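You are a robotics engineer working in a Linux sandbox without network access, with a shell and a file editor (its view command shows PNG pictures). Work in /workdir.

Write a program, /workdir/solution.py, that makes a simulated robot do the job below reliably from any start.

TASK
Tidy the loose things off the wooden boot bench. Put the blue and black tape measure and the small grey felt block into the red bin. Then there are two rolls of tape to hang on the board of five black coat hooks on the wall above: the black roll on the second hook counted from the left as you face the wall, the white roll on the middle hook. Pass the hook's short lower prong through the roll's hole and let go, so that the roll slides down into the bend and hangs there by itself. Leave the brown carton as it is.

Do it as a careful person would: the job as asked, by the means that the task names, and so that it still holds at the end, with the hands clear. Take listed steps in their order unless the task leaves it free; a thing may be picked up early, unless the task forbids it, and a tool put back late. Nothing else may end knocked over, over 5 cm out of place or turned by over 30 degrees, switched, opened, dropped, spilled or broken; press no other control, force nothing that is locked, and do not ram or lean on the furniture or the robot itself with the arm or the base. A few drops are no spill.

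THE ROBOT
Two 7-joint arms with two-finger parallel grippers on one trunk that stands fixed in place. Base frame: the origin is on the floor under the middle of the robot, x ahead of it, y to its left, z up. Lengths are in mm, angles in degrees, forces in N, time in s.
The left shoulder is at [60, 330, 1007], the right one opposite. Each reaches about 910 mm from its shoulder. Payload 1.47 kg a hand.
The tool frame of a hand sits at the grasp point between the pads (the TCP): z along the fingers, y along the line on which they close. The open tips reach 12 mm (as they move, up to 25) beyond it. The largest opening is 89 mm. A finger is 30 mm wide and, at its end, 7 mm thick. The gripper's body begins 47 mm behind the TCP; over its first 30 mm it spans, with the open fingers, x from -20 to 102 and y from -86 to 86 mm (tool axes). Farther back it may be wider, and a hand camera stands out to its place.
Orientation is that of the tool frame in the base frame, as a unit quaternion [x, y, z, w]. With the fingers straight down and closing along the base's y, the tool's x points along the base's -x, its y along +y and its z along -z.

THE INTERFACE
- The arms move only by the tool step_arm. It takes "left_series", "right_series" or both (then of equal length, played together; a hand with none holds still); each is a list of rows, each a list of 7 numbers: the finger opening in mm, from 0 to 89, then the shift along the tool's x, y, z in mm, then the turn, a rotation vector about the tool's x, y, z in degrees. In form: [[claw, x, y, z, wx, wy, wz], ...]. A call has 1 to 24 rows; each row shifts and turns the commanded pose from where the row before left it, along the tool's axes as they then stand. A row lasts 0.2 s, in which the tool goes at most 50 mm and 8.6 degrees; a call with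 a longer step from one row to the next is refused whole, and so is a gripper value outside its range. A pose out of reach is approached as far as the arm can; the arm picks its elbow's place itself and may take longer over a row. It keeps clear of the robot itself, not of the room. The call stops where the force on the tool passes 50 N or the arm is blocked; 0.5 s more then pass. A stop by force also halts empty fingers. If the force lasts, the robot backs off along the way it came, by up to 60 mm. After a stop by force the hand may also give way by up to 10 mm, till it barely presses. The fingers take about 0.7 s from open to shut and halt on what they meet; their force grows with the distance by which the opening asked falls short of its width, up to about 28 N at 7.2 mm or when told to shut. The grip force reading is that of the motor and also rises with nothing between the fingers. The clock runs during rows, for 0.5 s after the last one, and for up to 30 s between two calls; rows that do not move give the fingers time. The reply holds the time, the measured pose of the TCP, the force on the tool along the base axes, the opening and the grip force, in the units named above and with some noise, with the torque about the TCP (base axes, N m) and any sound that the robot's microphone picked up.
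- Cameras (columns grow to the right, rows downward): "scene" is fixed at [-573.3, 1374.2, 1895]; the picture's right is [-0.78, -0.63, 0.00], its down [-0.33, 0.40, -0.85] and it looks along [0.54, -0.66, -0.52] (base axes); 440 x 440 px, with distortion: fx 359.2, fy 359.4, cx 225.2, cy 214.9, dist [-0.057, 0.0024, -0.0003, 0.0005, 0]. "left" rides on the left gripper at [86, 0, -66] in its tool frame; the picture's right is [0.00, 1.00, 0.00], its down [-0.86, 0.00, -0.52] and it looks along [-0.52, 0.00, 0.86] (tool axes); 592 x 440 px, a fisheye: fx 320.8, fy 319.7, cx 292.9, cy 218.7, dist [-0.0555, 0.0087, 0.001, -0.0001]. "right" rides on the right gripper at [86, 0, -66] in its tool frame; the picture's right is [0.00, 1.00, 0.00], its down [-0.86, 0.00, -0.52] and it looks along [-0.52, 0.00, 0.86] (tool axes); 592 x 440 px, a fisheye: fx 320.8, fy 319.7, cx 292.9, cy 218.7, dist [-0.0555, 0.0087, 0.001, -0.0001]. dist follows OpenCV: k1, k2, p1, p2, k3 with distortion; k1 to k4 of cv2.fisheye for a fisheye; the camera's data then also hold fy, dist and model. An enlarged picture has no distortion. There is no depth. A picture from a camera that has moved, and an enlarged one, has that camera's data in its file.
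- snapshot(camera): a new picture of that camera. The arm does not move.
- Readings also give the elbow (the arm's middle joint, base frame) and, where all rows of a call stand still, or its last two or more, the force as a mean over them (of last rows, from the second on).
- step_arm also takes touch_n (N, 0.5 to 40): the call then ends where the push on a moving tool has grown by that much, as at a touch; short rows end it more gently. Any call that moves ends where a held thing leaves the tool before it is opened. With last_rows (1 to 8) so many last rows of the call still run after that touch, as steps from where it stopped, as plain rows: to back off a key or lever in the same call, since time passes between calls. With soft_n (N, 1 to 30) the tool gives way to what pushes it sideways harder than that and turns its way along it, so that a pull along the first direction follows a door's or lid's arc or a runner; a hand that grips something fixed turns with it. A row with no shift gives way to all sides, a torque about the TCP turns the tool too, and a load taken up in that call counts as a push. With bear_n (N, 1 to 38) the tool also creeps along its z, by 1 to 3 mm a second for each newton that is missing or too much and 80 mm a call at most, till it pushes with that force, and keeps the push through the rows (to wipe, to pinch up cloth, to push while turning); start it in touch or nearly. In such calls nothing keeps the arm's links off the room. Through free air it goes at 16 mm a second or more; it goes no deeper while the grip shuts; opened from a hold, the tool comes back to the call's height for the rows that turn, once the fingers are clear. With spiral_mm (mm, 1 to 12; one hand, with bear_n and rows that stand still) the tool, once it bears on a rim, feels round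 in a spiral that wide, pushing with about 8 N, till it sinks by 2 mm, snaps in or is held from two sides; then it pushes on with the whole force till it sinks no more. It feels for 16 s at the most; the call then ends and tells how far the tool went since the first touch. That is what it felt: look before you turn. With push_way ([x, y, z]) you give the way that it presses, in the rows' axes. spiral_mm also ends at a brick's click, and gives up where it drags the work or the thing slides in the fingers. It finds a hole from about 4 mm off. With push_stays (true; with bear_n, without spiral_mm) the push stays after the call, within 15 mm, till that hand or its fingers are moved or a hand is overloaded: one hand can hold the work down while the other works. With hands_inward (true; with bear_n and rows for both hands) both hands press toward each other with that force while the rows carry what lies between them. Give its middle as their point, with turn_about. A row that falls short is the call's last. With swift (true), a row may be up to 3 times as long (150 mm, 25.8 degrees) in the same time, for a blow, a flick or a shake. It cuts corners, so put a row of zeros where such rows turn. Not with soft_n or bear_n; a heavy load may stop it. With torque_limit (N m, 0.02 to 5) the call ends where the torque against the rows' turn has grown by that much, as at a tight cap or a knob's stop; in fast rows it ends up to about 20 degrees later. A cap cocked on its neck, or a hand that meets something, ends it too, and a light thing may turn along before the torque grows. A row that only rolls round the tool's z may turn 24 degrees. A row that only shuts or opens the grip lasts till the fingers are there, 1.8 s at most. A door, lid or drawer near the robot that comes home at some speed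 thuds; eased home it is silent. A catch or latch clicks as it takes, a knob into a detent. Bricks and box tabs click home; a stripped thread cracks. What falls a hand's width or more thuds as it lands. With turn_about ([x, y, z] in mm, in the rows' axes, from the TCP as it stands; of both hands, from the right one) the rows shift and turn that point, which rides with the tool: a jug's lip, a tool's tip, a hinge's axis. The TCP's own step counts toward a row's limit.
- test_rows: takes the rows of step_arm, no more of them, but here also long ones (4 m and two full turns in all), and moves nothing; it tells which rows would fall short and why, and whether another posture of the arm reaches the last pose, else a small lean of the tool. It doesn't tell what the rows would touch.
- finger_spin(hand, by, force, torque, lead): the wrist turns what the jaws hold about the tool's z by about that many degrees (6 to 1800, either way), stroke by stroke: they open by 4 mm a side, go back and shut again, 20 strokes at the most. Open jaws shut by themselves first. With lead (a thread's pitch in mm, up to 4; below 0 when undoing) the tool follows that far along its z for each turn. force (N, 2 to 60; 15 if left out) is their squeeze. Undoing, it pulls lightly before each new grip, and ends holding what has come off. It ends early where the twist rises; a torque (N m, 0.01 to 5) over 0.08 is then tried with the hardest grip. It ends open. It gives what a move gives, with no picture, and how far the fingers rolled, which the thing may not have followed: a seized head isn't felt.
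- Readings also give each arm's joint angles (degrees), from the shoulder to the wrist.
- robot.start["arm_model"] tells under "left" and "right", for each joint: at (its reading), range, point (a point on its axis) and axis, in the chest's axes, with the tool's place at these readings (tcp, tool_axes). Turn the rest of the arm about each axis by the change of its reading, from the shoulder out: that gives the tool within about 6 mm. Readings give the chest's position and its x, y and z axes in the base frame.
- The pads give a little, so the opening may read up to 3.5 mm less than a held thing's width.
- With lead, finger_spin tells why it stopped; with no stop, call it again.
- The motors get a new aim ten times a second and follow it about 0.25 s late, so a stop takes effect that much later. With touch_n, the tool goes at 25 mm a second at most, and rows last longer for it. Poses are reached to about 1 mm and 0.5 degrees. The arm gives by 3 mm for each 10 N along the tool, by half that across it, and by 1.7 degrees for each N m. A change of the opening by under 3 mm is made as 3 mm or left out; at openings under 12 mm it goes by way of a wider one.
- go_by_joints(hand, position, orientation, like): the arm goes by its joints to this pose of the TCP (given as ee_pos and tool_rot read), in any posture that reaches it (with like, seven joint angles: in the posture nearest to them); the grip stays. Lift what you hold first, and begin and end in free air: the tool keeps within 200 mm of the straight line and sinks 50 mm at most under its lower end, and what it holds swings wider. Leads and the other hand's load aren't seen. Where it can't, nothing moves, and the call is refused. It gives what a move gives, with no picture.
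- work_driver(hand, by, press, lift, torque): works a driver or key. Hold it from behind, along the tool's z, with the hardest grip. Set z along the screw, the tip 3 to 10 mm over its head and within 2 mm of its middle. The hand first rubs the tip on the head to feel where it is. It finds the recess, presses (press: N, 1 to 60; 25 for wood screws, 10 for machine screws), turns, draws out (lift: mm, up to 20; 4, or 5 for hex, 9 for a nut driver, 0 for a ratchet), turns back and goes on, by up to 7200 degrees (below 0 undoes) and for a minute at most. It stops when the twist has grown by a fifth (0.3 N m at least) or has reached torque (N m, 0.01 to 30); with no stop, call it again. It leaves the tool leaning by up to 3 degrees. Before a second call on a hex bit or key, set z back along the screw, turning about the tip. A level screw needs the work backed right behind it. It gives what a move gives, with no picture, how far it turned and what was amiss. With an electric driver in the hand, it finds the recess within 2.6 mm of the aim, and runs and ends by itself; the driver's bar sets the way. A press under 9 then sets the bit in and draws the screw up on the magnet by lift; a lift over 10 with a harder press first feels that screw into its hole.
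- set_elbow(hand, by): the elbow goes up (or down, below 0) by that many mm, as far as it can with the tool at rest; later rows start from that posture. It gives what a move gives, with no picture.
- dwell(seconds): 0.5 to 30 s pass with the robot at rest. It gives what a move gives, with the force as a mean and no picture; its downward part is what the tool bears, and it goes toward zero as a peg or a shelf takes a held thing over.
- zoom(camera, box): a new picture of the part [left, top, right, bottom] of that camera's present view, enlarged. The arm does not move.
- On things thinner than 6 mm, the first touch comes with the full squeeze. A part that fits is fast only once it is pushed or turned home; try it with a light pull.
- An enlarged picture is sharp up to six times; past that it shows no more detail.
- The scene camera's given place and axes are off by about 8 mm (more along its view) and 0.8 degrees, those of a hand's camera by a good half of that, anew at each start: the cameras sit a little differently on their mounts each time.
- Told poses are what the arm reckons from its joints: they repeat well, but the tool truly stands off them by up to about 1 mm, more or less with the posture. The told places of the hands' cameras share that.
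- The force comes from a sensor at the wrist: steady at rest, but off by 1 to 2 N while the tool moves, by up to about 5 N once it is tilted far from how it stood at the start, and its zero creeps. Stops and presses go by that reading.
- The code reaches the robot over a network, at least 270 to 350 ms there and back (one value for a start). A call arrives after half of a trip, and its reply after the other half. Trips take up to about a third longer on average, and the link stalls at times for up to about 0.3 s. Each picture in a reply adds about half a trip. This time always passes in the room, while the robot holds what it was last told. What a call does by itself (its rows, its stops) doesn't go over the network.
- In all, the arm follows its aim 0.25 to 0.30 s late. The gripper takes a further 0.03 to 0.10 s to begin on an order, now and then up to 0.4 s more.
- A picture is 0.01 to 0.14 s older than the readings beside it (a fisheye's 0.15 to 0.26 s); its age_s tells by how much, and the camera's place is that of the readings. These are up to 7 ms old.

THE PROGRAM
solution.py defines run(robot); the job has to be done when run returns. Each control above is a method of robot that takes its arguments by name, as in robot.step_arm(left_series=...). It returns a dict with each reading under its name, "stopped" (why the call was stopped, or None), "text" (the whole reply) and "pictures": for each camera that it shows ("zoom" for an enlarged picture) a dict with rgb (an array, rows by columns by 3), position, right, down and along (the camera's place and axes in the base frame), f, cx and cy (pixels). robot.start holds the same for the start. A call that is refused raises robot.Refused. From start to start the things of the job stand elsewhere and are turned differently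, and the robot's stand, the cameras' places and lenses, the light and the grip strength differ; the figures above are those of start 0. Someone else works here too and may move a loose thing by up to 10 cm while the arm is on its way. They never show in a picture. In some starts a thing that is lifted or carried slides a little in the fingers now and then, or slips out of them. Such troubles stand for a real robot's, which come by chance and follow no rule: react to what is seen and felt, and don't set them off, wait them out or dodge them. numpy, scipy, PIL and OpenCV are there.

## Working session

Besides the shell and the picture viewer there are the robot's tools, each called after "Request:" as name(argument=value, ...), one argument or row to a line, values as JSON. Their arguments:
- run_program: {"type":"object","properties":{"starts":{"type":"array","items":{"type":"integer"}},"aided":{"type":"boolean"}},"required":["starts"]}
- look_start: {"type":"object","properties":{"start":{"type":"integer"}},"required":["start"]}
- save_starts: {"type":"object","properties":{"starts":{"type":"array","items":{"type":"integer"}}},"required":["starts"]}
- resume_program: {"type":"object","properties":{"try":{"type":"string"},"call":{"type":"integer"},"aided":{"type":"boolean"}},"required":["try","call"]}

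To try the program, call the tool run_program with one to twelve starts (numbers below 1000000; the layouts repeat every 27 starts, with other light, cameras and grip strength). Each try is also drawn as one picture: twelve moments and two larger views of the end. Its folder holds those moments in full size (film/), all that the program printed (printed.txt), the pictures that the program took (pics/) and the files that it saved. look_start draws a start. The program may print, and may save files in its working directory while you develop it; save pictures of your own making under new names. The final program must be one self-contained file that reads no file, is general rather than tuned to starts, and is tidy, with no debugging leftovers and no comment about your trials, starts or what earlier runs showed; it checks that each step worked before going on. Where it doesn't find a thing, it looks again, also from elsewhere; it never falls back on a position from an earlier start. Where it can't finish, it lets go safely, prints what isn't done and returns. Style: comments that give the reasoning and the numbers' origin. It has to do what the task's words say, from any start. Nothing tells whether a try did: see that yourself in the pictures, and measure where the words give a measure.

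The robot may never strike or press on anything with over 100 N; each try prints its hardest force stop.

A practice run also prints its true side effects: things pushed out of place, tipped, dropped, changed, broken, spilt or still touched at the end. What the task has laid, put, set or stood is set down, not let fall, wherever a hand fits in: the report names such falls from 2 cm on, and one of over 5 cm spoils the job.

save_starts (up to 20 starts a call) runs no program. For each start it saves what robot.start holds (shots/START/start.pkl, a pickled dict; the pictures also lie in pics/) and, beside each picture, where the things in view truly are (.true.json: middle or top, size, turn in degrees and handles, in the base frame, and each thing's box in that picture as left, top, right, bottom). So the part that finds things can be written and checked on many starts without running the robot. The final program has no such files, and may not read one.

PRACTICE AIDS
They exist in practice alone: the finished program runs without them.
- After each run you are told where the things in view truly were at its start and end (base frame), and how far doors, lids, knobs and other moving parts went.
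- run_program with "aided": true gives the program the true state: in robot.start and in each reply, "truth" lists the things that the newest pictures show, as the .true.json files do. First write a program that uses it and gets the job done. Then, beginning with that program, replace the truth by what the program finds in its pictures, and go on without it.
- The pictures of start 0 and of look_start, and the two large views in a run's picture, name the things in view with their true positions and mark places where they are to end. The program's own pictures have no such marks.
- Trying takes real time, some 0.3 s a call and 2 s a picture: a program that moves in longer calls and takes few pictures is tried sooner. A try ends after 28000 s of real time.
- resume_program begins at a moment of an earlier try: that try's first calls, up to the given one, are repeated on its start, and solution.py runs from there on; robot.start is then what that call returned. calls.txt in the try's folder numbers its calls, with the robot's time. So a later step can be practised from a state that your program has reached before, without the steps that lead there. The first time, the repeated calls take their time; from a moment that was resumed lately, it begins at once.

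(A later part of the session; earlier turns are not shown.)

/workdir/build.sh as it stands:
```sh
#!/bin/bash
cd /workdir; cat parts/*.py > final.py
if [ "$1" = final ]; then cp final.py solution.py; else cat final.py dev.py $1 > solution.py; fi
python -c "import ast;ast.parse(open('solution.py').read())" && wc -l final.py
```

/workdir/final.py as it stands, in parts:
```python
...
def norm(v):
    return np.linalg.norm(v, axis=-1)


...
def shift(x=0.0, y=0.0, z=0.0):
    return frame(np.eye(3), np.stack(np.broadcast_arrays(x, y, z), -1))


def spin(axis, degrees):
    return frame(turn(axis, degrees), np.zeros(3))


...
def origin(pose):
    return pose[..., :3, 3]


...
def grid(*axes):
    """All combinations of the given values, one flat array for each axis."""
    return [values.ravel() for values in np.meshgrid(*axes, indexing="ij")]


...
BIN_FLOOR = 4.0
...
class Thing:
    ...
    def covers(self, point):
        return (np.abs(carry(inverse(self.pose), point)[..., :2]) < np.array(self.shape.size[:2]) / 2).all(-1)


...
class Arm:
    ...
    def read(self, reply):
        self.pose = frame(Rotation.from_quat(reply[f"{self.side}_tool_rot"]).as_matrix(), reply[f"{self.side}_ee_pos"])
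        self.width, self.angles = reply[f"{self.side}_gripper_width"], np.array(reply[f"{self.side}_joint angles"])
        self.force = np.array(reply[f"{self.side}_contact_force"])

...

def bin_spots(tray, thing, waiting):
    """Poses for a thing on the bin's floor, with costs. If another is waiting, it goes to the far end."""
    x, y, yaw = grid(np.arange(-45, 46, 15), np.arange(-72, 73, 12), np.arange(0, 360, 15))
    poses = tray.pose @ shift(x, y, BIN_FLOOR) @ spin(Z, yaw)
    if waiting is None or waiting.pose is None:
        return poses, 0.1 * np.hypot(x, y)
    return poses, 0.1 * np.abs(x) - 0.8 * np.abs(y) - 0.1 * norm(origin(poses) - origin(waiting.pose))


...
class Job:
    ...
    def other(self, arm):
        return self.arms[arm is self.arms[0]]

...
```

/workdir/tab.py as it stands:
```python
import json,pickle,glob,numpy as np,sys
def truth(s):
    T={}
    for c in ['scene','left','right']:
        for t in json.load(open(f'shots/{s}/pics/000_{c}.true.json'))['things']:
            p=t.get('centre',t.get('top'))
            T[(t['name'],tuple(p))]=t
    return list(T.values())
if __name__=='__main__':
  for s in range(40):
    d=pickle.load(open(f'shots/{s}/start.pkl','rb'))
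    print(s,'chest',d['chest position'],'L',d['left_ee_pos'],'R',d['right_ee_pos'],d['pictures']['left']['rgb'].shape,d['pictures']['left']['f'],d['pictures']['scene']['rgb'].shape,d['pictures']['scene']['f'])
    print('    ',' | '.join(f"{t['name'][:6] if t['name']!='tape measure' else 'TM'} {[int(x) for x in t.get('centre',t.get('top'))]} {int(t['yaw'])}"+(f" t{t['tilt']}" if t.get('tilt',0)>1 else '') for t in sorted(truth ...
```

```bash
cd /workdir && sed -n 1270,1661p solution.py
```

```text
            if thing.pose is not None and thing is not self.bin and (found or thing.shape is not CARTON):
                view.hidden |= view.region(carry(thing.pose, thing.shape.points()))
        return seen

    def look(self, arm):
        view = arm.view()
        if arm.load:
            thing, held = arm.load
            view.hidden |= view.region(carry(arm.pose @ held, thing.shape.points()), 12)
        return self.update(view, arm.load and arm.load[0])

    def first_look(self):
        views = [arm.view(self.robot.start["pictures"][arm.side]) for arm in self.arms]
        self.room.wall = find_wall(views)
        for yaw in (25, -25):  # no bench in view: turn the cameras to the sides, where they stand
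            if self.room.wall is None:
                for arm in self.arms:
                    arm.follow([arm.home @ spin(Z, yaw)])
                    views.append(arm.view())
                self.room.wall = find_wall(views)
        if self.room.wall is None:
            raise Setback("the bench was not found")
        for view in views:
            self.update(view)

    def nearest_first(self, place):
        """The arms by their distance from a place. One that is at work already has a head start."""
        return sorted(self.arms, key=lambda arm: norm(arm.chain.shoulder - place) - 150 * arm.is_out())

    def visit(self, poses):
        """Bring either hand to the first of some poses that can be reached. Returns its arm, or None."""
        arms = self.nearest_first(origin(poses[0]))
        return next((arm for arm in arms for pose in poses if self.travel(arm, [pose])), None)

    def search(self, thing):
        """Look for a thing from higher up: first where it was seen last, then all along the bench."""
        wall, (low, high), thing.pose = self.room.wall, self.room.bench_ends(), None
        stations = [(along, 400) for along in np.linspace(low + 150, high - 100, 4)]
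        if thing.last_place is not None:
            last = carry(inverse(wall), thing.last_place)[1]
            stations = [(last, 260), (last + 90, 330), (last - 90, 330),
                        *sorted(stations, key=lambda station: abs(station[0] - last))]
        for along, height in stations:
            # Leaning by 30 degrees, the camera looks straight down at the middle of the bench.
            places = wall @ shift(np.array([-230, -290, -350]), np.clip(along, low, high), height)
            arm = self.visit(places @ spin(Y, -30) @ DOWN)
            if arm:
                arm.grip(WIDE_OPEN)  # shut fingers would hide the middle of the picture
                if thing in self.look(arm):
                    return
        raise Setback(f"the {thing.name} was not found")

    # ------------------------------------------------------------------ getting about

    def other(self, arm):
        return self.arms[arm is self.arms[0]]

    def space(self, arm, load, alone=True):
        """The space of an arm; if `alone`, as it will be once the other arm is parked."""
        other = self.other(arm)
        posture = other.home_angles if alone and other.is_out() else other.angles
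        return Space(self.room, arm.chain, load, other.chain.balls(posture, HAND_BALLS))

    def travel(self, arm, work, onward=None, alone=True):
        """Go to the first of the poses `work`, in a posture in which straight moves along them can follow, and from
        which the target `onward` is near. Returns whether there was a way."""
        if alone and self.other(arm).is_out():
            if not self.space(arm, arm.load).target(work):
                return False
            self.park(self.other(arm))
        space = self.space(arm, arm.load, alone=False)
        if space.is_at_hand(arm, work):
            arm.follow(work[:1])
            return True
        for _ in range(8):
            target = space.target(work, onward)
            if not target:
                break
            way_out = space.roomy(arm.pose)
            posture, margin = space.trace(arm.angles, [arm.pose, way_out])
            draw_back = not is_near(arm.pose, way_out, 1, 1) and margin > min(space.margin(arm.angles), 0) - 5
            route = space.route(posture if draw_back else arm.angles, target)
            if route is None:
                break
            if draw_back:
                arm.follow([way_out])
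            if arm.drive(*route) and space.trace(arm.angles, [arm.pose, *work])[1] > 0:
                arm.follow(work[:1])
                return True
        return False

    def park(self, arm):
        """Take an arm back to where it stood at first, if possible in the same posture. Returns whether it is there."""
        home = Target([arm.home], arm.home_angles[None], np.zeros(1))
        return not arm.is_out() or self.travel(arm, home.work, home, alone=False)

    def park_both(self):
        if not all([self.park(arm) for arm in self.arms]):
            raise Setback("no way back was found for an arm")

    # ------------------------------------------------------------------ picking up and setting down

    def plan(self, thing, deliveries):
        """The cheapest arm and grasp with which a thing can be taken and also delivered, and the delivery's target.

        deliveries(arm, load, grasp) yields the ways to deliver it, each as a cost and the poses of that work.
        """
        grasps = (roll_grasps if thing.shape is ROLL else block_grasps)(self.room, thing)
        best, choice = np.inf, None
        for arm in self.nearest_first(origin(thing.pose)):
            empty, options = self.space(arm, None), []
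            for grasp in grasps:
                if arm.chain.reaches(np.array([grasp.pose, above(grasp.pose)])).all():
                    # After a setback another grasp gets its chance. The one that the hand is over already is kept
                    # if at all possible, since every other needs a new look.
                    used = sum(np.allclose(grasp.held, other.held) for other in self.tried)
                    away = not is_near(arm.pose, above(grasp.pose), *CONFIRMED)
                    options.append((grasp.cost + 30 * used + 80 * away + 20 * self.other(arm).is_out(), grasp))
            for cost, grasp in sorted(options, key=lambda option: option[0])[:80]:
                if cost + 25 > best:  # the ways cost about that much at the least
                    break
                load, work = (thing, grasp.held), [above(grasp.pose), grasp.pose]
                laden = self.space(arm, load)
                targets = ((price, laden.target(poses)) for price, poses in deliveries(arm, load, grasp))
                price, onward = next((pair for pair in itertools.islice(targets, 8) if pair[1]), (0, None))
                fetch = onward and empty.target(work, onward)
                if fetch:
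                    total = cost + price + fetch.cost_from(arm.angles)
                    if total < best:
                        best, choice = total, (arm, grasp, onward)
        if choice is None:
            raise NoWay(f"no way was found to take the {thing.name} where it belongs")
        return choice

    def take(self, thing, deliveries):
        """Pick a thing up. It may have been moved meanwhile, so the hand goes down only right after a look
        from straight above has confirmed the plan. Returns the arm."""
        seen_from = None
        for _ in range(7):
            if thing.pose is None:
                self.search(thing)
            arm, grasp, onward = self.plan(thing, deliveries)
            goal = above(grasp.pose)
            arm.grip(min(arm.opening, grasp.opening))  # the narrower opening is the safer one on the way
            if not self.travel(arm, [goal, grasp.pose], onward):
                self.tried.append(grasp)
                continue
            arm.grip(grasp.opening)
            if seen_from is not None and is_near(seen_from, goal, *CONFIRMED):
                break
            seen_from, expected = arm.pose, origin(thing.pose)
            if thing not in self.look(arm):
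                self.search(thing)
                if norm(origin(thing.pose) - expected) > 8:  # else it has stayed, and only the hand's shadow hid it
                    seen_from = None
        else:
            raise Setback(f"the hand did not come to stand over the {thing.name}")
        self.tried.append(grasp)
        arm.settle(goal)
        if arm.feel(grasp.pose, 4) and origin(arm.pose)[2] > origin(grasp.pose)[2] + 3:
            raise Setback(f"the hand touched something on its way down to the {thing.name}")
        arm.grip(0)
        if abs(arm.width - grasp.width) > 7:
            width = arm.width
            arm.grip(grasp.opening)
            raise Setback(f"the fingers shut to {width:.0f} mm on the {thing.name}")
        arm.load, thing.pose = (thing, grasp.held), None
        arm.follow([goal], 15)
        return arm

    def set_down(self, arm, spots):
        """Put what the hand holds on the best of spots(), as they are after a look from close by."""
        thing, held = arm.load
        for _ in range(4):
            self.look(arm)
            start = arm.pose
            options = itertools.islice(set_down_work(self.room, arm, arm.load, arm.width, start, spots()), 30)
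            over, down = next((work for _, work in options if self.travel(arm, work)), (None, None))
            if over is None:
                raise Setback(f"no place was found for the {thing.name}")
            if is_near(start, over, 60, 45):
                break
        arm.settle(over)
        # The thing may have slid down between the pads, so it is the touch that tells where it stands.
        touched = arm.feel(shift(z=-12) @ down, 3)
        if not touched or origin(arm.pose)[2] > origin(down)[2] + 50:
            raise Setback(f"the {thing.name} did not come to stand where it should")
        arm.load = None
        thing.put(thing.shape, down @ held, CLOSE)
        arm.grip(loosened(arm.width))
        arm.follow([over], 25)

    def move(self, thing, spots):
        """Take a thing to one of spots(), and see where it has come to stand."""
        arm = self.take(thing, lambda arm, load, grasp: set_down_work(self.room, arm, load, grasp.width, grasp.pose,
                                                                      spots()))
        self.set_down(arm, spots)
        if thing not in self.look(arm):
            self.search(thing)

    def stow(self, thing):
        """Put a thing into the bin; by way of a nearer spot on the bench, if no arm and grasp serve at both ends."""
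        waiting = self.block if thing is self.measure else None
        for _ in range(3):
            if self.bin.pose is None:
                self.search(self.bin)
            try:
                self.move(thing, lambda: bin_spots(self.bin, thing, waiting))
            except NoWay:
                source, target = origin(thing.pose), origin(self.bin.pose)
                if not self.bin.covers(source):  # if it fell in and the hand doesn't fit there, it may stay
                    self.move(thing, lambda: bench_spots(self.room, self.bin, thing, source, target))
            if self.bin.covers(origin(thing.pose)):
                return
        raise Setback(f"the {thing.name} could not be brought to the bin")

    # ------------------------------------------------------------------ the rolls

    def find_hooks(self):
        """Look at the wall from in front of the rolls, then from further along it, till all five hooks show."""
        wall = self.room.wall
        rolls = [origin(roll.pose) for roll in (self.black, self.white) if roll.pose is not None]
        middle = carry(inverse(wall), np.mean(rolls or [arm.chain.shoulder for arm in self.arms], 0))[1] - 60
        places = [middle, middle - 300, middle + 300]
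        for _ in range(5):
            arm = places and self.visit(wall @ shift(np.array([-330, -280, -400]), places.pop(0), 920)
                                        @ spin(Y, -115) @ DOWN)
            rack, hooks = find_rack(arm.view(), wall) if arm else (None, 0)
            if hooks == 5:
                self.room.rack = rack
                return
            if rack is not None:
                places.insert(0, carry(inverse(wall), origin(rack))[1])
        raise Setback("the five hooks were not found")

    def hanging_work(self, load, hook):
        """The hand's poses for seeing the hook over the roll's rim and for threading, if it has room there."""
        poses = np.array([threading_pose(hook, SIGHTING, SIGHTING_LIFT), threading_pose(hook, READY),
                          threading_pose(hook, HOME + 4)]) @ inverse(load[1])
        hand = carry(poses[-1], hand_points(RELEASE))
        if all(other.distance(hand).min() > 10 for other in self.hung):
            yield 0, [*poses, poses[-1] @ spin(Y, -10)]  # the hand will have to make up for the roll's sagging

    def measure_grip(self, arm):
        """Take a picture and find in it how the roll sits in the fingers: it can pivot there, and slide out."""
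        roll, held = arm.load
        pivot, slide = grid(np.arange(-45, 46, 3), np.arange(-24, 25, 2))
        for _ in range(3):  # the next picture may be better exposed
            view = arm.view()
            pose, support = refit_roll(view, arm.pose @ spin(Y, pivot) @ held @ shift(z=slide))
            if support > 0.3:
                break
        else:
            raise Setback(f"the {roll.name} could not be made out in the fingers")
        arm.load = roll, inverse(arm.pose) @ pose
        for ring in (pose, *(other.pose for other in self.hung)):
            view.hidden |= view.region(carry(ring, ROLL.hull), 4)
        return view

    def aim(self, arm, number):
        """Line the roll up with the gap. Roll and hooks are measured in one picture, so the camera's error cancels."""
        for doubt in (8, 4, 4, 4, 4):
            rack, shares = refit_rack(self.measure_grip(arm), self.room.rack, doubt)
            if shares.sum() < 1:
                self.room.rack = None
                raise Setback("the hooks could not be made out from close by")
            self.room.rack, hook = rack, hook_pose(rack, number)
            work = [threading_pose(hook, depth) @ inverse(arm.load[1]) for depth in (READY, HOME + 4)]
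            lined_up = is_near(arm.pose, work[0], 2, 2)
            if not self.travel(arm, work):
                raise Setback("the hook is out of reach, as the roll now sits in the fingers")
            arm.settle(work[0])
            if lined_up:
                return hook
        raise Setback("the roll could not be lined up with the hook")

    def thread(self, arm, hook):
        """Slide the roll onto the lower prong. Returns whether a picture shows it far enough on.

        Forces are exact only at rest, and from about 6 N the roll pivots in the fingers. So it goes in steps too
        short to build up that force, and after each step it gives way to what it touches.
        """
        to_tool, axes, free = inverse(arm.load[1]), threading_pose(hook, 0)[:3, :3], arm.rest()
        depth, lift, aside = NEAR, 0.0, 0.0
        if arm.feel(threading_pose(hook, depth) @ to_tool, 4):
            return False
        for _ in range(45):
            up, left, back = push = (arm.rest() - free) @ axes
            touching = norm(push) > 1.0
            if depth >= (SECURE + 2 if touching else HOME) or abs(lift) > 6:
                break
            if touching:  # the upper prong pushes down; anything else is the lower prong's tip
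                lift += -0.7 if up < -0.3 * norm(push) else 0.7
                aside += 0.7 * left / norm(push)
                depth -= 1.5 * (back > 1.5)
            else:
                depth += 2.5
            arm.play([threading_pose(hook, depth, lift, aside) @ to_tool])
        self.measure_grip(arm)
        top = carry(inverse(threading_pose(hook, 0)) @ arm.pose @ arm.load[1], np.array([47.0, 0, 0]))
        return -top[2] >= SECURE and abs(top[0] - 47) < 8

    def bring(self, roll, number):
        """Take a roll from the bench, thread it onto its hook and let go."""
        hook = hook_pose(self.room.rack, number)
        arm = self.take(roll, lambda arm, load, grasp: self.hanging_work(load, hook))
        if not any(self.travel(arm, work) for _, work in self.hanging_work(arm.load, hook)):
            raise Setback(f"no way was found to bring the {roll.name} to its hook")
        for _ in range(3):
            if self.thread(arm, self.aim(arm, number)):
                break
            self.back_off(arm)
        else:
            raise Setback(f"the {roll.name} did not go over the prong")
        arm.load, roll.last_place = None, origin(hook)
        arm.grip(loosened(arm.width))  # in two stages, so that it sinks between the pads instead of dropping
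        arm.grip(RELEASE)
        self.back_off(arm)

    def hangs(self, roll, number):
        """Look whether a roll is at rest on the lower prong of its hook."""
        hook = hook_pose(self.room.rack, number)
        arm = self.visit(hook @ shift(np.array([-145, -200]), 0, -36) @ spin(Y, -88) @ DOWN)
        if not arm:
            raise Setback(f"no way was found to look at the hook of the {roll.name}")
        arm.grip(WIDE_OPEN)
        resting, top = hanging_pose(hook), np.array([47.0, 0, 20])
        pose, support = refit_roll(arm.view(), resting @ shift(*grid(*[np.arange(-9, 10, 3)] * 3)))
        return support > 0.3 and norm(carry(pose, top) - carry(resting, top)) < 10

    def hang(self, roll):
        number = self.hook_numbers[roll]
        if self.room.rack is None:
            self.find_hooks()
        hook = hook_pose(self.room.rack, number)
        # A roll that left the fingers at the hook may hang there already.
        if roll.last_place is None or norm(roll.last_place - origin(hook)) > 100:
            self.bring(roll, number)
        if not self.hangs(roll, number):
            roll.last_place = origin(hook) * (1, 1, 0)
            raise Setback(f"the {roll.name} does not hang on its hook")
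        roll.pose = hanging_pose(hook_pose(self.room.rack, number))
        self.hung.append(roll)

    # ------------------------------------------------------------------ setbacks

    def back_off(self, arm):
        """Get a hand clear: up from the bench, or back from the hooks the way it came in."""
        wall = self.room.wall
        x, _, z = carry(inverse(wall), origin(arm.pose))
        if z < HOVER:
            arm.follow([shift(z=HOVER + 25 - z) @ arm.pose], 20)
        elif z > 750 and x > -140:
            way = threading_pose(wall, 0)[:3, 2] if arm.load else -arm.pose[:3, 2]
            arm.follow([shift(*way * (140 + x) / abs(way @ wall[:3, 0])) @ arm.pose], 6)

    def recover(self):
        """Get both hands clear and empty: what is still held is set down on the bench."""
        for arm in self.arms if self.room.wall is not None else ():
            self.back_off(arm)
            if arm.load:
                thing, here = arm.load[0], origin(arm.pose)
                self.set_down(arm, lambda: bench_spots(self.room, self.bin, thing, here, here))

    def attempt(self, step, *things, tries=7):
        """Try a step till it works, each time with clear and empty hands. Returns whether it did."""
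        self.tried = []
        for _ in range(tries):
            try:
                self.recover()
                step(*things)
                return True
            except (Setback, self.robot.Refused) as setback:
                print(f"Setback: {setback}.")
                for thing in things:  # it may have been placed wrongly, so it is sought afresh
                    thing.pose = None
        return False


def run(robot):
    job = Job(robot)
    if not job.attempt(job.first_look, tries=1):
        print("Not done: nothing was touched.")
        return
    loose = [job.measure, job.block]
    for _ in range(2):  # one of them may be in the way of the other, so what is left gets a second turn
        loose = [thing for thing in loose if not job.attempt(job.stow, thing)]
    missing = [f"the {thing.name} into the bin" for thing in loose]
    missing += [f"the {roll.name} onto its hook" for roll in (job.black, job.white) if not job.attempt(job.hang, roll)]
    if not job.attempt(job.park_both):
        missing.append("the hands empty and back at rest")
    print("Not done: " + "; ".join(missing) + "." if missing else "Done.")
```

```bash
cd /workdir && sed -n 80,140p mock2.py; cat dev.py; (SRC=final.py ERR=-4 timeout 550 python mock2.py "[12]" -v > m_12.txt 2>&1; grep -v "rows\|elbow\|route" m_12.txt | head -80)
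```

```text
def refit_rack(v,r,d): return r,np.ones(5)
def find_rack(v,w): return RACK,5
def refit_roll(v,g): return g[len(g)//2],1
for st in eval(sys.argv[1]):
    SEED=st//100;RANDOM=np.random.default_rng(st);R=np.random.default_rng(st+1)
    d=pickle.load(open(f'shots/{st%100}/start.pkl','rb'));m=Mock(d);job=J(m);m.job=job;job.notes=[];t0=time.process_time();job.first_look()
    T=truth(st%100);h=[t for t in T if 'third' in t['name']][0];RACK=shift(*h['top'])@spin(Z,h['yaw']+90)@shift(-5.7,0,-32)
    job.room.wall=spin(Z,h['yaw']+90)@shift(np.array(h['top'])@turn(Z,h['yaw']+90)[:,0]+55+float(os.environ['ERR']),0,460)
    rolls=sorted([t for t in T if t['name']=='tape roll'],key=lambda t:-carry(inverse(RACK),t['centre'])[1]);g=lambda n:[t for t in T if t['name']==n][0]
    P=lambda t:shift(*t['centre'][:2],460)@spin(Z,t['yaw'])
    job.true={job.bin:P(g('parts bin')),job.black:P(rolls[0]),job.white:P(rolls[1]),job.measure:P(g('tape measure')),job.block:P(g('felt block'))}
    steps={'tm':lambda:job.stow(job.measure),'bl':lambda:job.stow(job.block),'b':lambda:job.hang(job.black),'w':lambda:job.hang(job.white),'p':job.park_both}
    miss=[n for n,f in steps.items() if not job.attempt(f,tries=3)]
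    print(st,'MISSING' if miss else 'ok',miss,'t',round(m.t),'swings',m.n,'low',round(m.low),'cpu',round(time.process_time()-t0),'out',sum(int(a.is_out()) for a in job.arms),{k:(round(norm(np.diff(np.vstack(v),axis=0)).sum()/10),round(np.vstack(v)[:,2].max()) if k in('ta','fe') else 0) for k,v in m.carry.items()}.values().__repr__()[12:-1].replace(' ',''),' '.join(job.notes),flush=True)
if '-p' in sys.argv: pickle.dump(PROB,open(sys.argv[-1],'wb'))
print(np.mean(STAT,0),np.max(STAT,0))


# ======================= DEV WRAPPER (not part of the final program) =======================
import pickle as _pk, time as _tm
np.set_printoptions(precision=1, suppress=True, linewidth=200)
DEV = dict(Q=[], t=0, truth=[], S=[], calls=0, tests=0, cpu=_tm.process_time())
class _Spy:
    def __init__(s, r): s._r = r; s.start = r.start; s.Refused = r.Refused; DEV['truth'] = r.start.get('truth', [])
    def __getattr__(s, n):
        f = getattr(s._r, n)
        def g(**k):
            DEV['calls'] += 1
            try: d = f(**k)
            except s.Refused as e:
                print('   refused', n, str(e)[:200]); raise
            if 'time' in d: DEV['t'] = d['time']
            if 'left_elbow' in d: DEV['Q'].append((DEV['calls'], n, {a: d[a] for a in d if a.startswith(('left_', 'right_'))}))
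            if n == 'test_rows':
                DEV['tests'] += 1
                open('tests.txt', 'a').write(f"c{DEV['calls']} {len(list(k.values())[0])} {d['text'][:400]}\n")
            if n == 'snapshot' and 'truth' in d: DEV['truth'] = d['truth']
            if d.get('stopped') and 'as much as was asked' not in d['stopped']: print('   STOPPED', n, d['stopped'])
            for l in d.get('text', '').split('\n'):
                if 'sound' in l.lower() or 'heard' in l.lower(): print('   SOUND', l[:150])
            return d
        return g
import builtins as _b
def print(*a):
    _b.print(*a, file=open('log.txt', 'a'))
    if str(a[0]).startswith(('Setback', 'Done', 'Not done')): _b.print(f"[{DEV['t']:.0f}]", *a)
def _log(*a): print(f"[{DEV['t']:.0f}s c{DEV['calls']}]", *a)
def _true(name, near):
    T = [t for t in DEV['truth'] if t['name'] == name or name in t['name']]
    return min(T, key=lambda t: norm(np.array(t.get('centre', t.get('top'))) - near)) if T else None
_N = {'red bin': 'parts bin', 'black roll': 'tape roll', 'white roll': 'tape roll', 'tape measure': 'tape measure', 'felt block': 'felt block'}
def _wrap(cls, name, after=None, before=None):
    f = getattr(cls, name)
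    def g(s, *a, **k):
        if before: before(s, *a, **k)
        r = f(s, *a, **k)
        if after: after(s, r, *a, **k)
        return r
    setattr(cls, name, g)
def _view(s, v, picture=None):
    DEV['S'].append(dict(p=v.lens, side=s.side, tool=s.pose, w=s.width, mount=s.mount, cast=s.cast, truth=DEV['truth'], t=DEV['t'],
                         load=s.load and (s.load[0].name, s.load[1]), wall=DEV['job'].room.wall, rack=DEV['job'].room.rack,
                         known={t.name: t.pose for t in DEV['job'].room.things}))
def _view2(s, v, picture=None):
    _view(s, v)
    if s.load and s.load[0].shape is not ROLL:
        t = _true(_N[s.load[0].name], origin(s.pose))
        if t: _log('in hand: slid', carry(inverse(s.pose), np.array(t['centre'])) - carry(s.load[1], s.load[0].shape.size[2] / 2 * Z), 'tilt', t['tilt'])
_wrap(Arm, 'view', _view2)
def _upd(s, seen, view, held=None):
    o = ''
    for t in seen:
        if t.name == 'carton': continue
        if norm(origin(t.pose) - view.eye) > 450: continue
        tt = _true(_N[t.name], origin(t.pose))
        if tt is None: o += f" {t.name}@{origin(t.pose).round()}"; continue
        dy = 0 if t.shape is ROLL else (np.degrees(np.arctan2(t.pose[1, 0], t.pose[0, 0])) - tt['yaw'] + 90) % 180 - 90
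        o += f" {t.name}{'' if t.shape is t.shapes[0] else '(fallen)'}:{origin(t.pose)[:2] - tt['centre'][:2]}/{dy:.0f}"
    w = s.room.wall
    _log(f"look#{len(DEV['S']) - 1} wall {origin(w) @ w[:3, 0]:.1f} {np.degrees(np.arctan2(w[1, 0], w[0, 0])):.1f}", o)
_wrap(Job, 'update', _upd)
def _plan(s, r, thing, *a):
    if r is None: _log('plan', thing.name, None); return
    g = r[1]
    if DEV.get('last') is not None and np.allclose(DEV['last'], g.pose, atol=5): return
    DEV['last'] = g.pose
    l = inverse(s.room.wall) @ g.pose
    _log('plan', thing.name, r[0].side, 'at', origin(g.pose), 'lean', round(np.degrees(np.arccos(np.clip(-l[2, 2], -1, 1)))), 'yaw', round(np.degrees(np.arctan2(l[0, 1], -l[1, 1]))), 'open', g.opening, 'cost', round(g.cost), 'held', origin(g.held), 'tests', DEV['tests'], 'cpu', round(_tm.process_time() - DEV['cpu']))
_wrap(Job, 'plan', _plan)
_wrap(Job, 'take', lambda s, r, *a: _log('taken, width', r.width, r.angles.round()))
_wrap(Job, 'search', None, lambda s, t: _log('SEARCH', t.name))
_wrap(Job, '__init__', None, lambda s, r: DEV.update(job=s))
def _feel(s, r, goal, force, mm=5.0):
    if 1: _log('feel', r, 'off', origin(s.pose) - origin(goal), 'F', s.force)
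_wrap(Arm, 'feel', _feel)
def _true_rack(wall):
    t = _true('third coat', np.zeros(3)); 
    if t is None: return None
    A = spin(Z, t['yaw'] + 90); return shift(*t['top']) @ A @ shift(-5.7, 0, -32)
def _mg(s, r, arm):
    roll, held = arm.load; tt = _true('tape roll', origin(arm.pose))
    ax = threading_pose(s.room.wall, 0)[:3, :3]
    _log(f"grip#{len(DEV['S']) - 1} held", carry(held, 20 * Z), 'axis', round(np.degrees(np.arctan2(held[0, 2], -held[2, 2])), 1), 'sup', DEV['sup'],
         *(('roll err', (carry(arm.pose @ held, 20 * Z) - tt['centre']) @ ax, 'tilt', round(np.degrees(np.arccos(np.clip((arm.pose @ held)[2, 2], -1, 1))), 1), tt['tilt']) if tt else ()))
_wrap(Job, 'measure_grip', _mg)
_rr, _rk = refit_roll, refit_rack
def refit_roll(view, g):
    p, sup = _rr(view, g); DEV['sup'] = round(sup, 2); DEV['roll'] = p; return p, sup
def refit_rack(view, rack, doubt):
    r, sh = _rk(view, rack, doubt); tr = _true_rack(None)
    _log('rack', (sh * 100).round(), 'moved', origin(r) - origin(rack), *(('err', (origin(r) - origin(tr)) @ threading_pose(r, 0)[:3, :3]) if tr is not None else ()))
    return r, sh
def _hangs(s, r, roll, n):
    _log('hangs', roll.name, r, 'sup', DEV['sup'], step_between(hanging_pose(hook_pose(s.room.rack, n)), DEV['roll']))
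_wrap(Job, 'hangs', _hangs)
def _t0(s, arm, hook): DEV['th'] = []; DEV['hook'] = hook
def _rest(s, f):
    if DEV.get('th') is not None and s.load: DEV['th'].append((carry(inverse(threading_pose(DEV['hook'], 0)) @ s.pose @ s.load[1], np.array([47., 0, 0])) - (47, 0, 0), f @ threading_pose(DEV['hook'], 0)[:3, :3]))
_wrap(Arm, 'rest', _rest)
def _t1(s, r, arm, hook):
    T = DEV['th']; DEV['th'] = None
    _log('thread', r, arm.angles.round(), len(T), ' '.join(f"{-p[2]:.0f}/{p[0]:.1f}:{(f - T[0][1]).round(1).tolist()}".replace(' ', '') for k, (p, f) in enumerate(T) if norm(f - T[0][1]) > 0.7 or k == len(T) - 1))
_wrap(Job, 'thread', _t1, _t0)
def _parts(sp, q):
    m, r = sp.chain.balls(q, sp.hand); d = sp.room.distance(m) - r
    return f"margin {sp.margin(q).min():.0f} links {d[..., 1:16].min():.0f}@{np.unravel_index(d[..., 1:16].argmin(), d[..., 1:16].shape)[-1] + 1} hand {d[..., 16:].min():.0f} slack {sp.chain.slack(q).min():.0f}"
_dr = Arm.drive
def _drive(s, q, f):
    c = DEV['calls']; r = _dr(s, q, f)
    if not r: _log('DRIVE cut short', s.side, 'calls', DEV['calls'] - c, s.angles.round(), 'goal', q[-1].round())
    return r
Arm.drive = _drive
_fo = Arm.follow
def _follow(s, path, *a):
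    tr = s.chain.track(s.angles, glide([s.pose, *path], 30, 6)); _fo(s, path, *a)
    if np.abs(tr[-1] - s.angles).max() > 10: _log('track off', s.side, tr[0].round(), tr[-1].round(), s.angles.round())
Arm.follow = _follow
_tv = Job.travel
def _travel(s, arm, work, *a, **k):
    c, t = DEV['calls'], _tm.process_time(); r = _tv(s, arm, work, *a, **k)
    if DEV['calls'] - c != 1: _log('travel', arm.side, r, origin(work[0]).round(), 'calls', DEV['calls'] - c, arm.angles.round(), _parts(s.space(arm, arm.load, False), arm.angles), 'cpu', round(_tm.process_time() - t, 1))
    return r
Job.travel = _travel
_run = run
def run(robot):
    try: _run(_Spy(robot))
    finally:
        _log('end; tests', DEV['tests'], 'cpu', round(_tm.process_time() - DEV['cpu']))
        _pk.dump(DEV['S'], open('S.pkl', 'wb')); _pk.dump(DEV['Q'], open('Q.pkl', 'wb'))
  plan tape measure left lean 53 yaw -23 cost 219 onward 25 0.0 cpu 0.7
    travel left [595. 321. 612.] True cpu 1.2
  plan tape measure left lean 52 yaw -30 cost 100 onward 26 0.0 cpu 0.6
    travel left [594. 317. 611.] True cpu 0.0
    travel left [518.  58. 615.] True cpu 1.2
    travel left [516.  58. 615.] True cpu 0.0
  plan felt block left lean 20 yaw -176 cost 37 onward 123 0.0 cpu 3.4
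    travel left [390. 518. 602.] True cpu 0.9
  plan felt block left lean 20 yaw -176 cost 37 onward 123 0.0 cpu 2.2
    travel left [390. 519. 602.] True cpu 0.0
Setback: no place was found for the felt block.
    travel left [352. 481. 602.] True cpu 0.0
  plan felt block left lean 10 yaw 180 cost 31 onward 120 0.0 cpu 3.8
    travel left [353. 482. 600.] True cpu 0.0
  plan felt block left lean 10 yaw 180 cost 31 onward 120 0.0 cpu 5.0
    travel left [353. 482. 600.] True cpu 0.0
    travel left [569. 216. 600.] True cpu 3.4
    travel left [410. 226. 600.] True cpu 0.1
    travel left [569. 216. 600.] True cpu 0.1
    travel left [410. 226. 600.] True cpu 0.1
  plan felt block left lean 10 yaw 180 cost 37 onward 89 0.0 cpu 5.0
    travel left [415. 231. 600.] True cpu 0.0
  plan felt block left lean 10 yaw 180 cost 37 onward 121 0.0 cpu 4.1
    travel left [406. 222. 600.] True cpu 0.0
  plan felt block left lean 10 yaw 180 cost 37 onward 121 0.0 cpu 4.1
    travel left [406. 224. 600.] True cpu 0.0
    travel left [564. 210. 600.] True cpu 0.1
    travel left [405. 221. 600.] True cpu 0.1
    travel left [405. 221. 600.] True cpu 0.0
  plan felt block left lean 10 yaw 180 cost 37 onward 89 0.0 cpu 5.1
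    travel left [413. 230. 600.] True cpu 0.0
  plan felt block left lean 10 yaw 180 cost 37 onward 119 0.0 cpu 4.0
    travel left [415. 232. 600.] True cpu 0.0
  plan felt block left lean 10 yaw 180 cost 37 onward 119 0.0 cpu 4.1
    travel left [415. 231. 600.] True cpu 0.0
    travel left [391. 207. 600.] True cpu 0.0
Setback: the felt block could not be brought to the bin.
  plan felt block left lean 10 yaw 180 cost 54 onward 118 0.0 cpu 4.9
    travel left [397. 212. 600.] True cpu 0.0
  plan felt block left lean 10 yaw 180 cost 54 onward 118 0.0 cpu 4.9
    travel left [395. 211. 600.] True cpu 0.0
    travel left [396. 212. 600.] True cpu 0.0
  plan felt block left lean 0 yaw 180 cost 25 onward 48 0.0 cpu 4.0
    travel left [386. 202. 597.] True cpu 0.0
  plan felt block left lean 0 yaw 180 cost 25 onward 19 0.0 cpu 7.4
    travel left [386. 203. 597.] True cpu 0.0
  plan felt block left lean 0 yaw 180 cost 26 onward 19 0.0 cpu 7.5
    travel left [386. 201. 597.] True cpu 0.0
    travel left [633. 153. 597.] True cpu 2.1
    travel left [633. 153. 597.] True cpu 0.0
  plan felt block left lean 0 yaw 180 cost 31 onward 53 0.0 cpu 2.2
    travel left [639. 158. 597.] True cpu 0.0
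  plan felt block left lean 0 yaw 180 cost 31 onward 53 0.0 cpu 2.1
    travel left [637. 157. 597.] True cpu 0.0
    travel left [469. 120. 601.] True cpu 0.1
    travel left [471. 119. 601.] True cpu 0.0
    travel left [  68.  449. 1380.] True cpu 1.5
  plan black roll left lean 30 yaw -15 cost 4 onward 44 0.0 cpu 3.4
    travel left [110. 734. 608.] True cpu 2.6
  plan black roll left lean 30 yaw -15 cost 4 onward 44 0.0 cpu 0.7
    travel left [110. 735. 608.] True cpu 0.0
    travel left [  44.  657. 1500.] True cpu 0.4
    travel left [  88.  701. 1543.] True cpu 0.0
    travel left [  88.  701. 1543.] True cpu 0.0
    travel left [  73.  625. 1500.] True cpu 0.0
  plan white roll left lean 30 yaw -90 cost 27 onward 29 0.0 cpu 1.7
    travel left [199. 573. 608.] True cpu 0.7
  plan white roll left lean 30 yaw -90 cost 27 onward 29 0.0 cpu 0.4
    travel left [201. 572. 608.] True cpu 0.0
    travel left [ 204.  497. 1500.] True cpu 0.3
    travel left [ 245.  538. 1545.] True cpu 0.0
    travel left [ 245.  538. 1545.] True cpu 0.0
    travel left [ 172.  526. 1500.] True cpu 0.0
    travel left [ 327.  330. 1230.] True cpu 0.5
12 ok [] t 518 swings [9, 6] low 14 cpu 149 out 0 [(78,623),(327,666),(116,0),(115,0)] ta:l219 ta:l100 fe:l37 fe:l37 NOWAY felt block fe:l31 fe:l31 fe:l37 NOWAY felt block fe:l37 fe:l37 fe:l37 NOWAY felt block fe:l37 fe:l37 NOWAY felt block fe:l54 fe:l54 fe:l25 NOWAY felt block fe:l25 fe:l26 fe:l31 fe:l31 bl:l4 bl:l4 wh:l27 wh:l27
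[176.5 144.    2.    0.7] [347.3 283.7   4.    3.2]
```

```bash
cd /workdir && cat ed.py && ls parts && python - <<'EOF'
import re,glob
def sub(f,a,b):
    s=open(f).read(); assert s.count(a)==1,(f,s.count(a),a); open(f,'w').write(s.replace(a,b))
f=[p for p in glob.glob('parts/*.py') if 'def bin_spots' in open(p).read()][0]
sub(f,'''def bin_spots(tray, thing, waiting):
    """Poses for a thing on the bin's floor, with costs. If another is waiting, it goes to the far end."""
    x, y, yaw = grid(np.arange(-45, 46, 15), np.arange(-72, 73, 12), np.arange(0, 360, 15))
    poses = tray.pose @ shift(x, y, BIN_FLOOR) @ spin(Z, yaw)
    if waiting is None or waiting.pose is None:
        return poses, 0.1 * np.hypot(x, y)
    return poses, 0.1 * np.abs(x) - 0.8 * np.abs(y) - 0.1 * norm(origin(poses) - origin(waiting.pose))
''','''def bin_spots(tray, other):
    """Poses on the bin's floor, with costs. The first thing to go in leaves the half that is nearer the other free."""
    x, y, yaw = grid(np.arange(-45, 46, 15), np.arange(-72, 73, 12), np.arange(0, 360, 15))
    poses = tray.pose @ shift(x, y, BIN_FLOOR) @ spin(Z, yaw)
    if other.pose is not None and tray.covers(origin(other.pose)):
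        return poses, 0.1 * np.hypot(x, y)
    costs = 0.1 * np.abs(x) - 0.8 * np.abs(y)
    if other.pose is not None:
        costs -= 0.1 * norm(origin(poses) - origin(other.pose))
    at_end = np.abs(y) >= 36  # half the length of either thing
    return poses[at_end], costs[at_end]
''')
f=[p for p in glob.glob('parts/*.py') if 'def stow' in open(p).read()][0]
sub(f,'''        waiting = self.block if thing is self.measure else None
''','''        other = self.block if thing is self.measure else self.measure
''')
sub(f,'bin_spots(self.bin, thing, waiting)','bin_spots(self.bin, other)')
EOF
./build.sh final && (SRC=final.py ERR=-4 timeout 550 python mock2.py "[12,26,9]" > ma.txt 2>&1 & SRC=final.py ERR=0 timeout 550 python mock2.py "[12,26,9]" > mb.txt 2>&1; wait; cat ma.txt mb.txt)
```

```text
def sub(path, pairs):
    path=path if '/' in path or path.endswith('.py') else __import__('glob').glob(f'parts/{path}_*.py')[0]
    s=open(path).read()
    for a,b in pairs:
        assert s.count(a)==1,(path,a,s.count(a))
        s=s.replace(a,b)
    open(path,'w').write(s)
def between(path,a,b,new):
    path=path if '/' in path or path.endswith('.py') else __import__('glob').glob(f'parts/{path}_*.py')[0]
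    s=open(path).read();i=s.index(a);j=s.index(b,i) if b else len(s)
    open(path,'w').write(s[:i]+new+s[j:])
a_geometry.py
b_things.py
c_vision.py
d_rack.py
e_chain.py
f_space.py
g_arm.py
h_grasps.py
i_job.py
1665 final.py
12 ok [] t 294 swings [9, 5] low 18 cpu 25 out 0 [(33,620),(65,632),(116,0),(116,0)] ta:l234 ta:l225 fe:l37 fe:l43 bl:l4 bl:l4 wh:l27 wh:l27
26 ok [] t 301 swings [8, 3] low 18 cpu 23 out 0 [(42,622),(60,606),(116,0),(116,0)] ta:r90 ta:r82 fe:r0 fe:r0 bl:l0 bl:l0 wh:r0 wh:r0 ~
9 ok [] t 274 swings [3, 1] low 25 cpu 17 out 0 [(35,623),(59,640),(116,0),(116,0)] ta:r0 ta:r0 fe:r74 fe:r78 bl:l0 bl:l0 wh:l0 wh:l0
[189.8 160.3   2.    0.6] [366.6 293.5   5.    1.6]
12 ok [] t 283 swings [7, 2] low 17 cpu 22 out 0 [(41,616),(56,606),(116,0),(116,0)] ta:l121 ta:l76 ta:l76 fe:l37 fe:l37 bl:l0 bl:l0 wh:l27 wh:l27
26 ok [] t 296 swings [9, 2] low 17 cpu 24 out 0 [(39,620),(60,606),(116,0),(116,0)] ta:r71 ta:r59 fe:r0 fe:r0 bl:l0 bl:l0 wh:r0 wh:r0
9 ok [] t 270 swings [2, 0] low 25 cpu 18 out 0 [(35,623),(58,640),(116,0),(145,0)] ta:r0 ta:r0 fe:r54 fe:r67 bl:l0 bl:l0 wh:l0 wh:l0
[175.5 152.9   1.9   0.5] [300.1 299.3   4.    1.2]
```

```bash
cd /workdir && (OMP_NUM_THREADS=1 SRC=final.py ERR=-4 python mock2.py "range(0,27)" > ma.txt 2>&1 & OMP_NUM_THREADS=1 SRC=final.py ERR=3 python mock2.py "range(0,27)" > mb.txt 2>&1; wait; cat ma.txt mb.txt)
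```

```text
Still running in the background as job /tmp/bash_jobs.1000/b7c2e41c2aea (pid 11354).
```

```bash
cd /workdir && cut -c1-190 ma.txt mb.txt
```

```text
0 ok [] t 284 swings [9, 4] low 18 cpu 27 out 0 [(38,623),(51,638),(116,0),(115,0)] ta:l0 ta:l0 fe:l0 fe:l17 bl:l4 bl:l4 wh:l27 wh:l27
1 ok [] t 301 swings [10, 3] low 30 cpu 38 out 0 [(45,623),(55,606),(116,0),(127,0)] ta:r0 ta:r0 fe:r0 fe:r0 bl:l0 bl:l0 wh:l4 wh:l4
2 ok [] t 293 swings [5, 3] low 39 cpu 32 out 0 [(60,664),(35,601),(130,0),(116,0)] ta:r0 ta:r0 ~ fe:r25 fe:r25 bl:l0 bl:l0 wh:l0 wh:l0
3 ok [] t 277 swings [5, 1] low 43 cpu 20 out 0 [(43,623),(51,606),(130,0),(131,0)] ta:r0 ta:r0 fe:r43 fe:r43 bl:l0 bl:l0 wh:l0 wh:l0
4 ok [] t 277 swings [4, 0] low 37 cpu 21 out 0 [(38,623),(54,606),(152,0),(163,0)] ta:r0 ta:r0 fe:r0 fe:r0 bl:l0 bl:l0 wh:l0 wh:l0
5 ok [] t 279 swings [3, 1] low 9 cpu 20 out 0 [(35,623),(10,604),(122,0),(116,0)] ta:r0 ta:r0 fe:r30 fe:r37 bl:l0 bl:l0 wh:l0 wh:l0
6 ok [] t 278 swings [4, 0] low 22 cpu 24 out 0 [(41,623),(54,620),(142,0),(137,0)] ta:r0 ta:r0 fe:r12 fe:r12 bl:l0 bl:l0 wh:l0 wh:l0
7 ok [] t 275 swings [4, 3] low 31 cpu 31 out 0 [(37,623),(41,638),(205,0),(116,0)] ta:r0 ta:r0 fe:r12 fe:r6 bl:l0 bl:l0 wh:l0 wh:l0
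8 ok [] t 265 swings [1, 0] low 37 cpu 22 out 0 [(48,623),(49,638),(116,0),(127,0)] ta:r0 ta:r0 fe:r6 fe:r6 bl:l0 bl:l0 wh:l0 wh:l0
9 ok [] t 274 swings [3, 1] low 25 cpu 19 out 0 [(35,623),(59,640),(116,0),(116,0)] ta:r0 ta:r0 fe:r74 fe:r78 bl:l0 bl:l0 wh:l0 wh:l0
10 ok [] t 271 swings [3, 1] low 13 cpu 21 out 0 [(41,623),(27,638),(130,0),(152,0)] ta:r0 ta:r0 fe:r6 fe:r6 bl:l0 bl:l0 wh:l0 wh:l0
11 ok [] t 283 swings [4, 0] low 34 cpu 26 out 0 [(50,623),(52,606),(116,0),(245,0)] ta:r0 ta:r0 fe:r37 fe:r37 bl:l50 bl:l50 wh:l45 wh:l45
12 ok [] t 294 swings [9, 5] low 18 cpu 28 out 0 [(33,620),(65,632),(116,0),(116,0)] ta:l234 ta:l225 fe:l37 fe:l43 bl:l4 bl:l4 wh:l27 wh:l27
13 ok [] t 274 swings [2, 0] low 30 cpu 21 out 0 [(42,623),(63,638),(134,0),(119,0)] ta:r0 ta:r0 fe:r6 fe:r6 bl:l0 bl:l0 wh:l0 wh:l0
14 ok [] t 267 swings [4, 0] low 55 cpu 17 out 0 [(33,623),(49,606),(124,0),(119,0)] ta:r0 ta:r0 fe:r0 fe:r0 bl:l0 bl:l0 wh:l0 wh:l0
15 ok [] t 306 swings [16, 3] low 20 cpu 31 out 0 [(111,997),(32,610),(116,0),(143,0)] ta:l0 ta:l0 fe:l0 fe:l0 ~ ~ ~ ~ ~ ~ ~ ~ x bl:l0 bl:l0 wh:l14 wh:l14
16 ok [] t 270 swings [5, 1] low -11 cpu 28 out 0 [(42,623),(61,641),(116,0),(120,0)] ta:r25 ta:r24 fe:r23 fe:r23 bl:l0 bl:l0 wh:l0 wh:l0
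17 ok [] t 319 swings [7, 2] low 17 cpu 47 out 0 [(69,685),(56,638),(128,0),(116,0)] ta:r0 ta:r0 fe:r24 fe:r30 bl:l0 bl:l0 wh:r0 wh:r0
18 ok [] t 271 swings [4, 1] low 24 cpu 32 out 0 [(40,667),(40,638),(116,0),(136,0)] ta:r0 ta:r0 fe:r6 fe:r6 bl:l0 bl:l0 wh:l0 wh:l0
19 ok [] t 279 swings [4, 1] low 35 cpu 25 out 0 [(64,623),(53,606),(168,0),(148,0)] ta:r0 ta:r0 fe:r0 fe:r0 ~ bl:l0 bl:l0 wh:l0 wh:l0
20 ok [] t 273 swings [10, 4] low 36 cpu 20 out 0 [(38,623),(36,606),(116,0),(116,0)] ta:r0 ta:r0 fe:r0 fe:r0 bl:l0 bl:l0 wh:l0 wh:l0
21 ok [] t 280 swings [3, 2] low 29 cpu 30 out 0 [(33,623),(36,606),(162,0),(127,0)] ta:r0 ta:r0 fe:r49 fe:r46 bl:l0 bl:l0 wh:l0 wh:l0 ~
22 ok [] t 282 swings [4, 3] low 16 cpu 31 out 0 [(73,665),(31,663),(137,0),(116,0)] ta:r0 ta:r0 fe:r17 fe:r13 bl:r74 bl:r67 wh:r0 wh:r0
23 ok [] t 294 swings [5, 0] low 5 cpu 27 out 0 [(45,622),(60,638),(145,0),(116,0)] ta:l12 ta:l12 fe:r0 fe:r6 bl:l0 bl:l0 wh:l0 wh:l0
24 ok [] t 371 swings [12, 3] low 46 cpu 54 out 0 [(44,623),(78,602),(144,0),(116,0)] ta:r0 ta:r0 fe:r194 NOWAY felt block fe:l43 fe:l43 fe:r0 fe:r0 bl:l0 bl:l0 wh:l0 wh:l0 ~
25 ok [] t 288 swings [10, 2] low 13 cpu 33 out 0 [(47,623),(62,634),(116,0),(116,0)] ta:r0 ta:r1 fe:r31 fe:r31 bl:l0 bl:l0 wh:l0 wh:l0
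26 ok [] t 301 swings [8, 3] low 18 cpu 28 out 0 [(42,622),(60,606),(116,0),(116,0)] ta:r90 ta:r82 fe:r0 fe:r0 bl:l0 bl:l0 wh:r0 wh:r0 ~
[173.4 137.5   2.    0.7] [433.3 293.5   5.    5.5]
0 ok [] t 285 swings [12, 4] low 18 cpu 27 out 0 [(38,623),(50,636),(116,0),(116,0)] ta:l0 ta:l0 fe:l0 fe:l0 bl:l4 bl:l4 wh:l27 wh:l27
1 ok [] t 285 swings [7, 3] low 15 cpu 34 out 0 [(45,623),(55,606),(116,0),(121,0)] ta:r0 ta:r0 fe:r0 fe:r0 bl:l0 bl:l0 wh:l4 wh:l4
2 ok [] t 283 swings [5, 1] low 35 cpu 32 out 0 [(52,645),(35,601),(138,0),(116,0)] ta:r0 ta:r0 fe:r25 fe:r25 bl:l0 bl:l0 wh:l0 wh:l0
3 ok [] t 283 swings [4, 2] low 33 cpu 24 out 0 [(43,623),(51,604),(122,0),(118,0)] ta:r0 ta:r0 fe:r40 fe:r38 bl:l0 bl:l0 wh:l0 wh:l0
4 ok [] t 275 swings [5, 1] low 38 cpu 20 out 0 [(38,623),(54,606),(116,0),(150,0)] ta:r0 ta:r0 fe:r0 fe:r0 bl:l0 bl:l0 wh:l0 wh:l0
5 ok [] t 277 swings [4, 1] low 9 cpu 19 out 0 [(35,623),(29,638),(116,0),(116,0)] ta:r0 ta:r0 fe:r22 fe:r22 bl:l0 bl:l0 wh:l0 wh:l0
6 ok [] t 273 swings [4, 1] low 28 cpu 23 out 0 [(40,623),(58,623),(133,0),(141,0)] ta:r0 ta:r0 fe:r12 fe:r12 bl:l0 bl:l0 wh:l0 wh:l0 ~
7 ok [] t 265 swings [3, 1] low 38 cpu 25 out 0 [(37,623),(44,638),(154,0),(127,0)] ta:r0 ta:r0 fe:r6 fe:r6 bl:l0 bl:l0 wh:l0 wh:l0
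8 ok [] t 265 swings [2, 0] low 39 cpu 22 out 0 [(48,623),(48,638),(142,0),(143,0)] ta:r0 ta:r0 fe:r6 fe:r6 bl:l0 bl:l0 wh:l0 wh:l0
9 ok [] t 272 swings [4, 0] low 24 cpu 22 out 0 [(35,623),(58,640),(116,0),(138,0)] ta:r0 ta:r0 fe:r45 fe:r49 bl:l0 bl:l0 wh:l0 wh:l0
10 ok [] t 266 swings [3, 0] low 20 cpu 20 out 0 [(41,623),(27,638),(117,0),(133,0)] ta:r0 ta:r0 fe:r6 fe:r6 bl:l0 bl:l0 wh:l0 wh:l0
11 ok [] t 276 swings [5, 0] low 28 cpu 24 out 0 [(50,623),(52,606),(151,0),(139,0)] ta:r0 ta:r0 fe:r37 fe:r37 bl:l50 bl:l50 wh:l45 wh:l45 ~
12 ok [] t 277 swings [10, 2] low 14 cpu 29 out 0 [(41,616),(56,606),(116,0),(115,0)] ta:l79 ta:l63 fe:l37 fe:l37 bl:l4 bl:l4 wh:l27 wh:l27
13 ok [] t 286 swings [5, 3] low 30 cpu 20 out 0 [(42,623),(63,636),(148,0),(116,0)] ta:r0 ta:r0 fe:r6 fe:r0 bl:l0 bl:l0 wh:l0 wh:l0
14 ok [] t 276 swings [7, 2] low 36 cpu 22 out 0 [(33,623),(49,606),(122,0),(116,0)] ta:r0 ta:r0 fe:r0 fe:r0 bl:l0 bl:l0 wh:l0 wh:l0 ~
15 ok [] t 279 swings [6, 1] low 20 cpu 27 out 0 [(111,997),(28,610),(116,0),(156,0)] ta:l0 ta:l0 fe:l0 fe:l0 bl:l0 bl:l0 wh:l18 wh:l19
16 ok [] t 284 swings [6, 3] low -11 cpu 30 out 0 [(41,623),(65,641),(116,0),(157,0)] ta:r24 ta:r18 fe:r23 fe:r23 bl:l0 bl:l0 wh:l0 wh:l0
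17 ok [] t 312 swings [9, 2] low 36 cpu 46 out 0 [(56,702),(55,638),(116,0),(117,0)] ta:r0 ta:r0 fe:r24 fe:r30 bl:l0 bl:l0 wh:r0 wh:r0
18 ok [] t 271 swings [5, 1] low 21 cpu 29 out 0 [(40,667),(39,636),(116,0),(134,0)] ta:r0 ta:r0 fe:r0 fe:r0 bl:l0 bl:l0 wh:l0 wh:l0
19 ok [] t 275 swings [3, 2] low 35 cpu 25 out 0 [(64,623),(53,606),(116,0),(130,0)] ta:r0 ta:r0 fe:r0 fe:r0 ~ bl:l0 bl:l0 wh:l0 wh:l0 ~
20 ok [] t 271 swings [9, 4] low 35 cpu 20 out 0 [(38,623),(36,606),(116,0),(116,0)] ta:r0 ta:r0 fe:r0 fe:r0 bl:l0 bl:l0 wh:l0 wh:l0
21 ok [] t 266 swings [2, 2] low 20 cpu 30 out 0 [(33,623),(36,606),(116,0),(121,0)] ta:r0 ta:r0 fe:r43 fe:r43 bl:l0 bl:l0 wh:l0 wh:l0
22 ok [] t 288 swings [7, 5] low 16 cpu 30 out 0 [(73,665),(32,675),(115,0),(116,0)] ta:r0 ta:r0 fe:r12 fe:r12 bl:r74 bl:r65 wh:r0 wh:r0
23 ok [] t 297 swings [4, 1] low 5 cpu 31 out 0 [(45,623),(55,704),(119,0),(136,0)] ta:l12 ta:l12 fe:r0 fe:r0 bl:l0 bl:l0 wh:l0 wh:l0
24 ok [] t 354 swings [11, 2] low 29 cpu 50 out 0 [(44,623),(78,602),(116,0),(117,0)] ta:r0 ta:r0 fe:r194 NOWAY felt block fe:l43 fe:l43 fe:r0 fe:r0 bl:l0 bl:l0 wh:l0 wh:l0
25 ok [] t 286 swings [10, 2] low 20 cpu 34 out 0 [(47,623),(62,634),(116,0),(116,0)] ta:r0 ta:r0 fe:r31 fe:r31 bl:l0 bl:l0 wh:l0 wh:l0
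26 ok [] t 293 swings [7, 2] low 34 cpu 29 out 0 [(39,620),(60,606),(147,0),(116,0)] ta:r62 ta:r50 fe:r0 fe:r0 bl:l0 bl:l0 wh:r0 wh:r0
[175.  139.9   2.    0.7] [433.4 277.6   6.    5. ]
```

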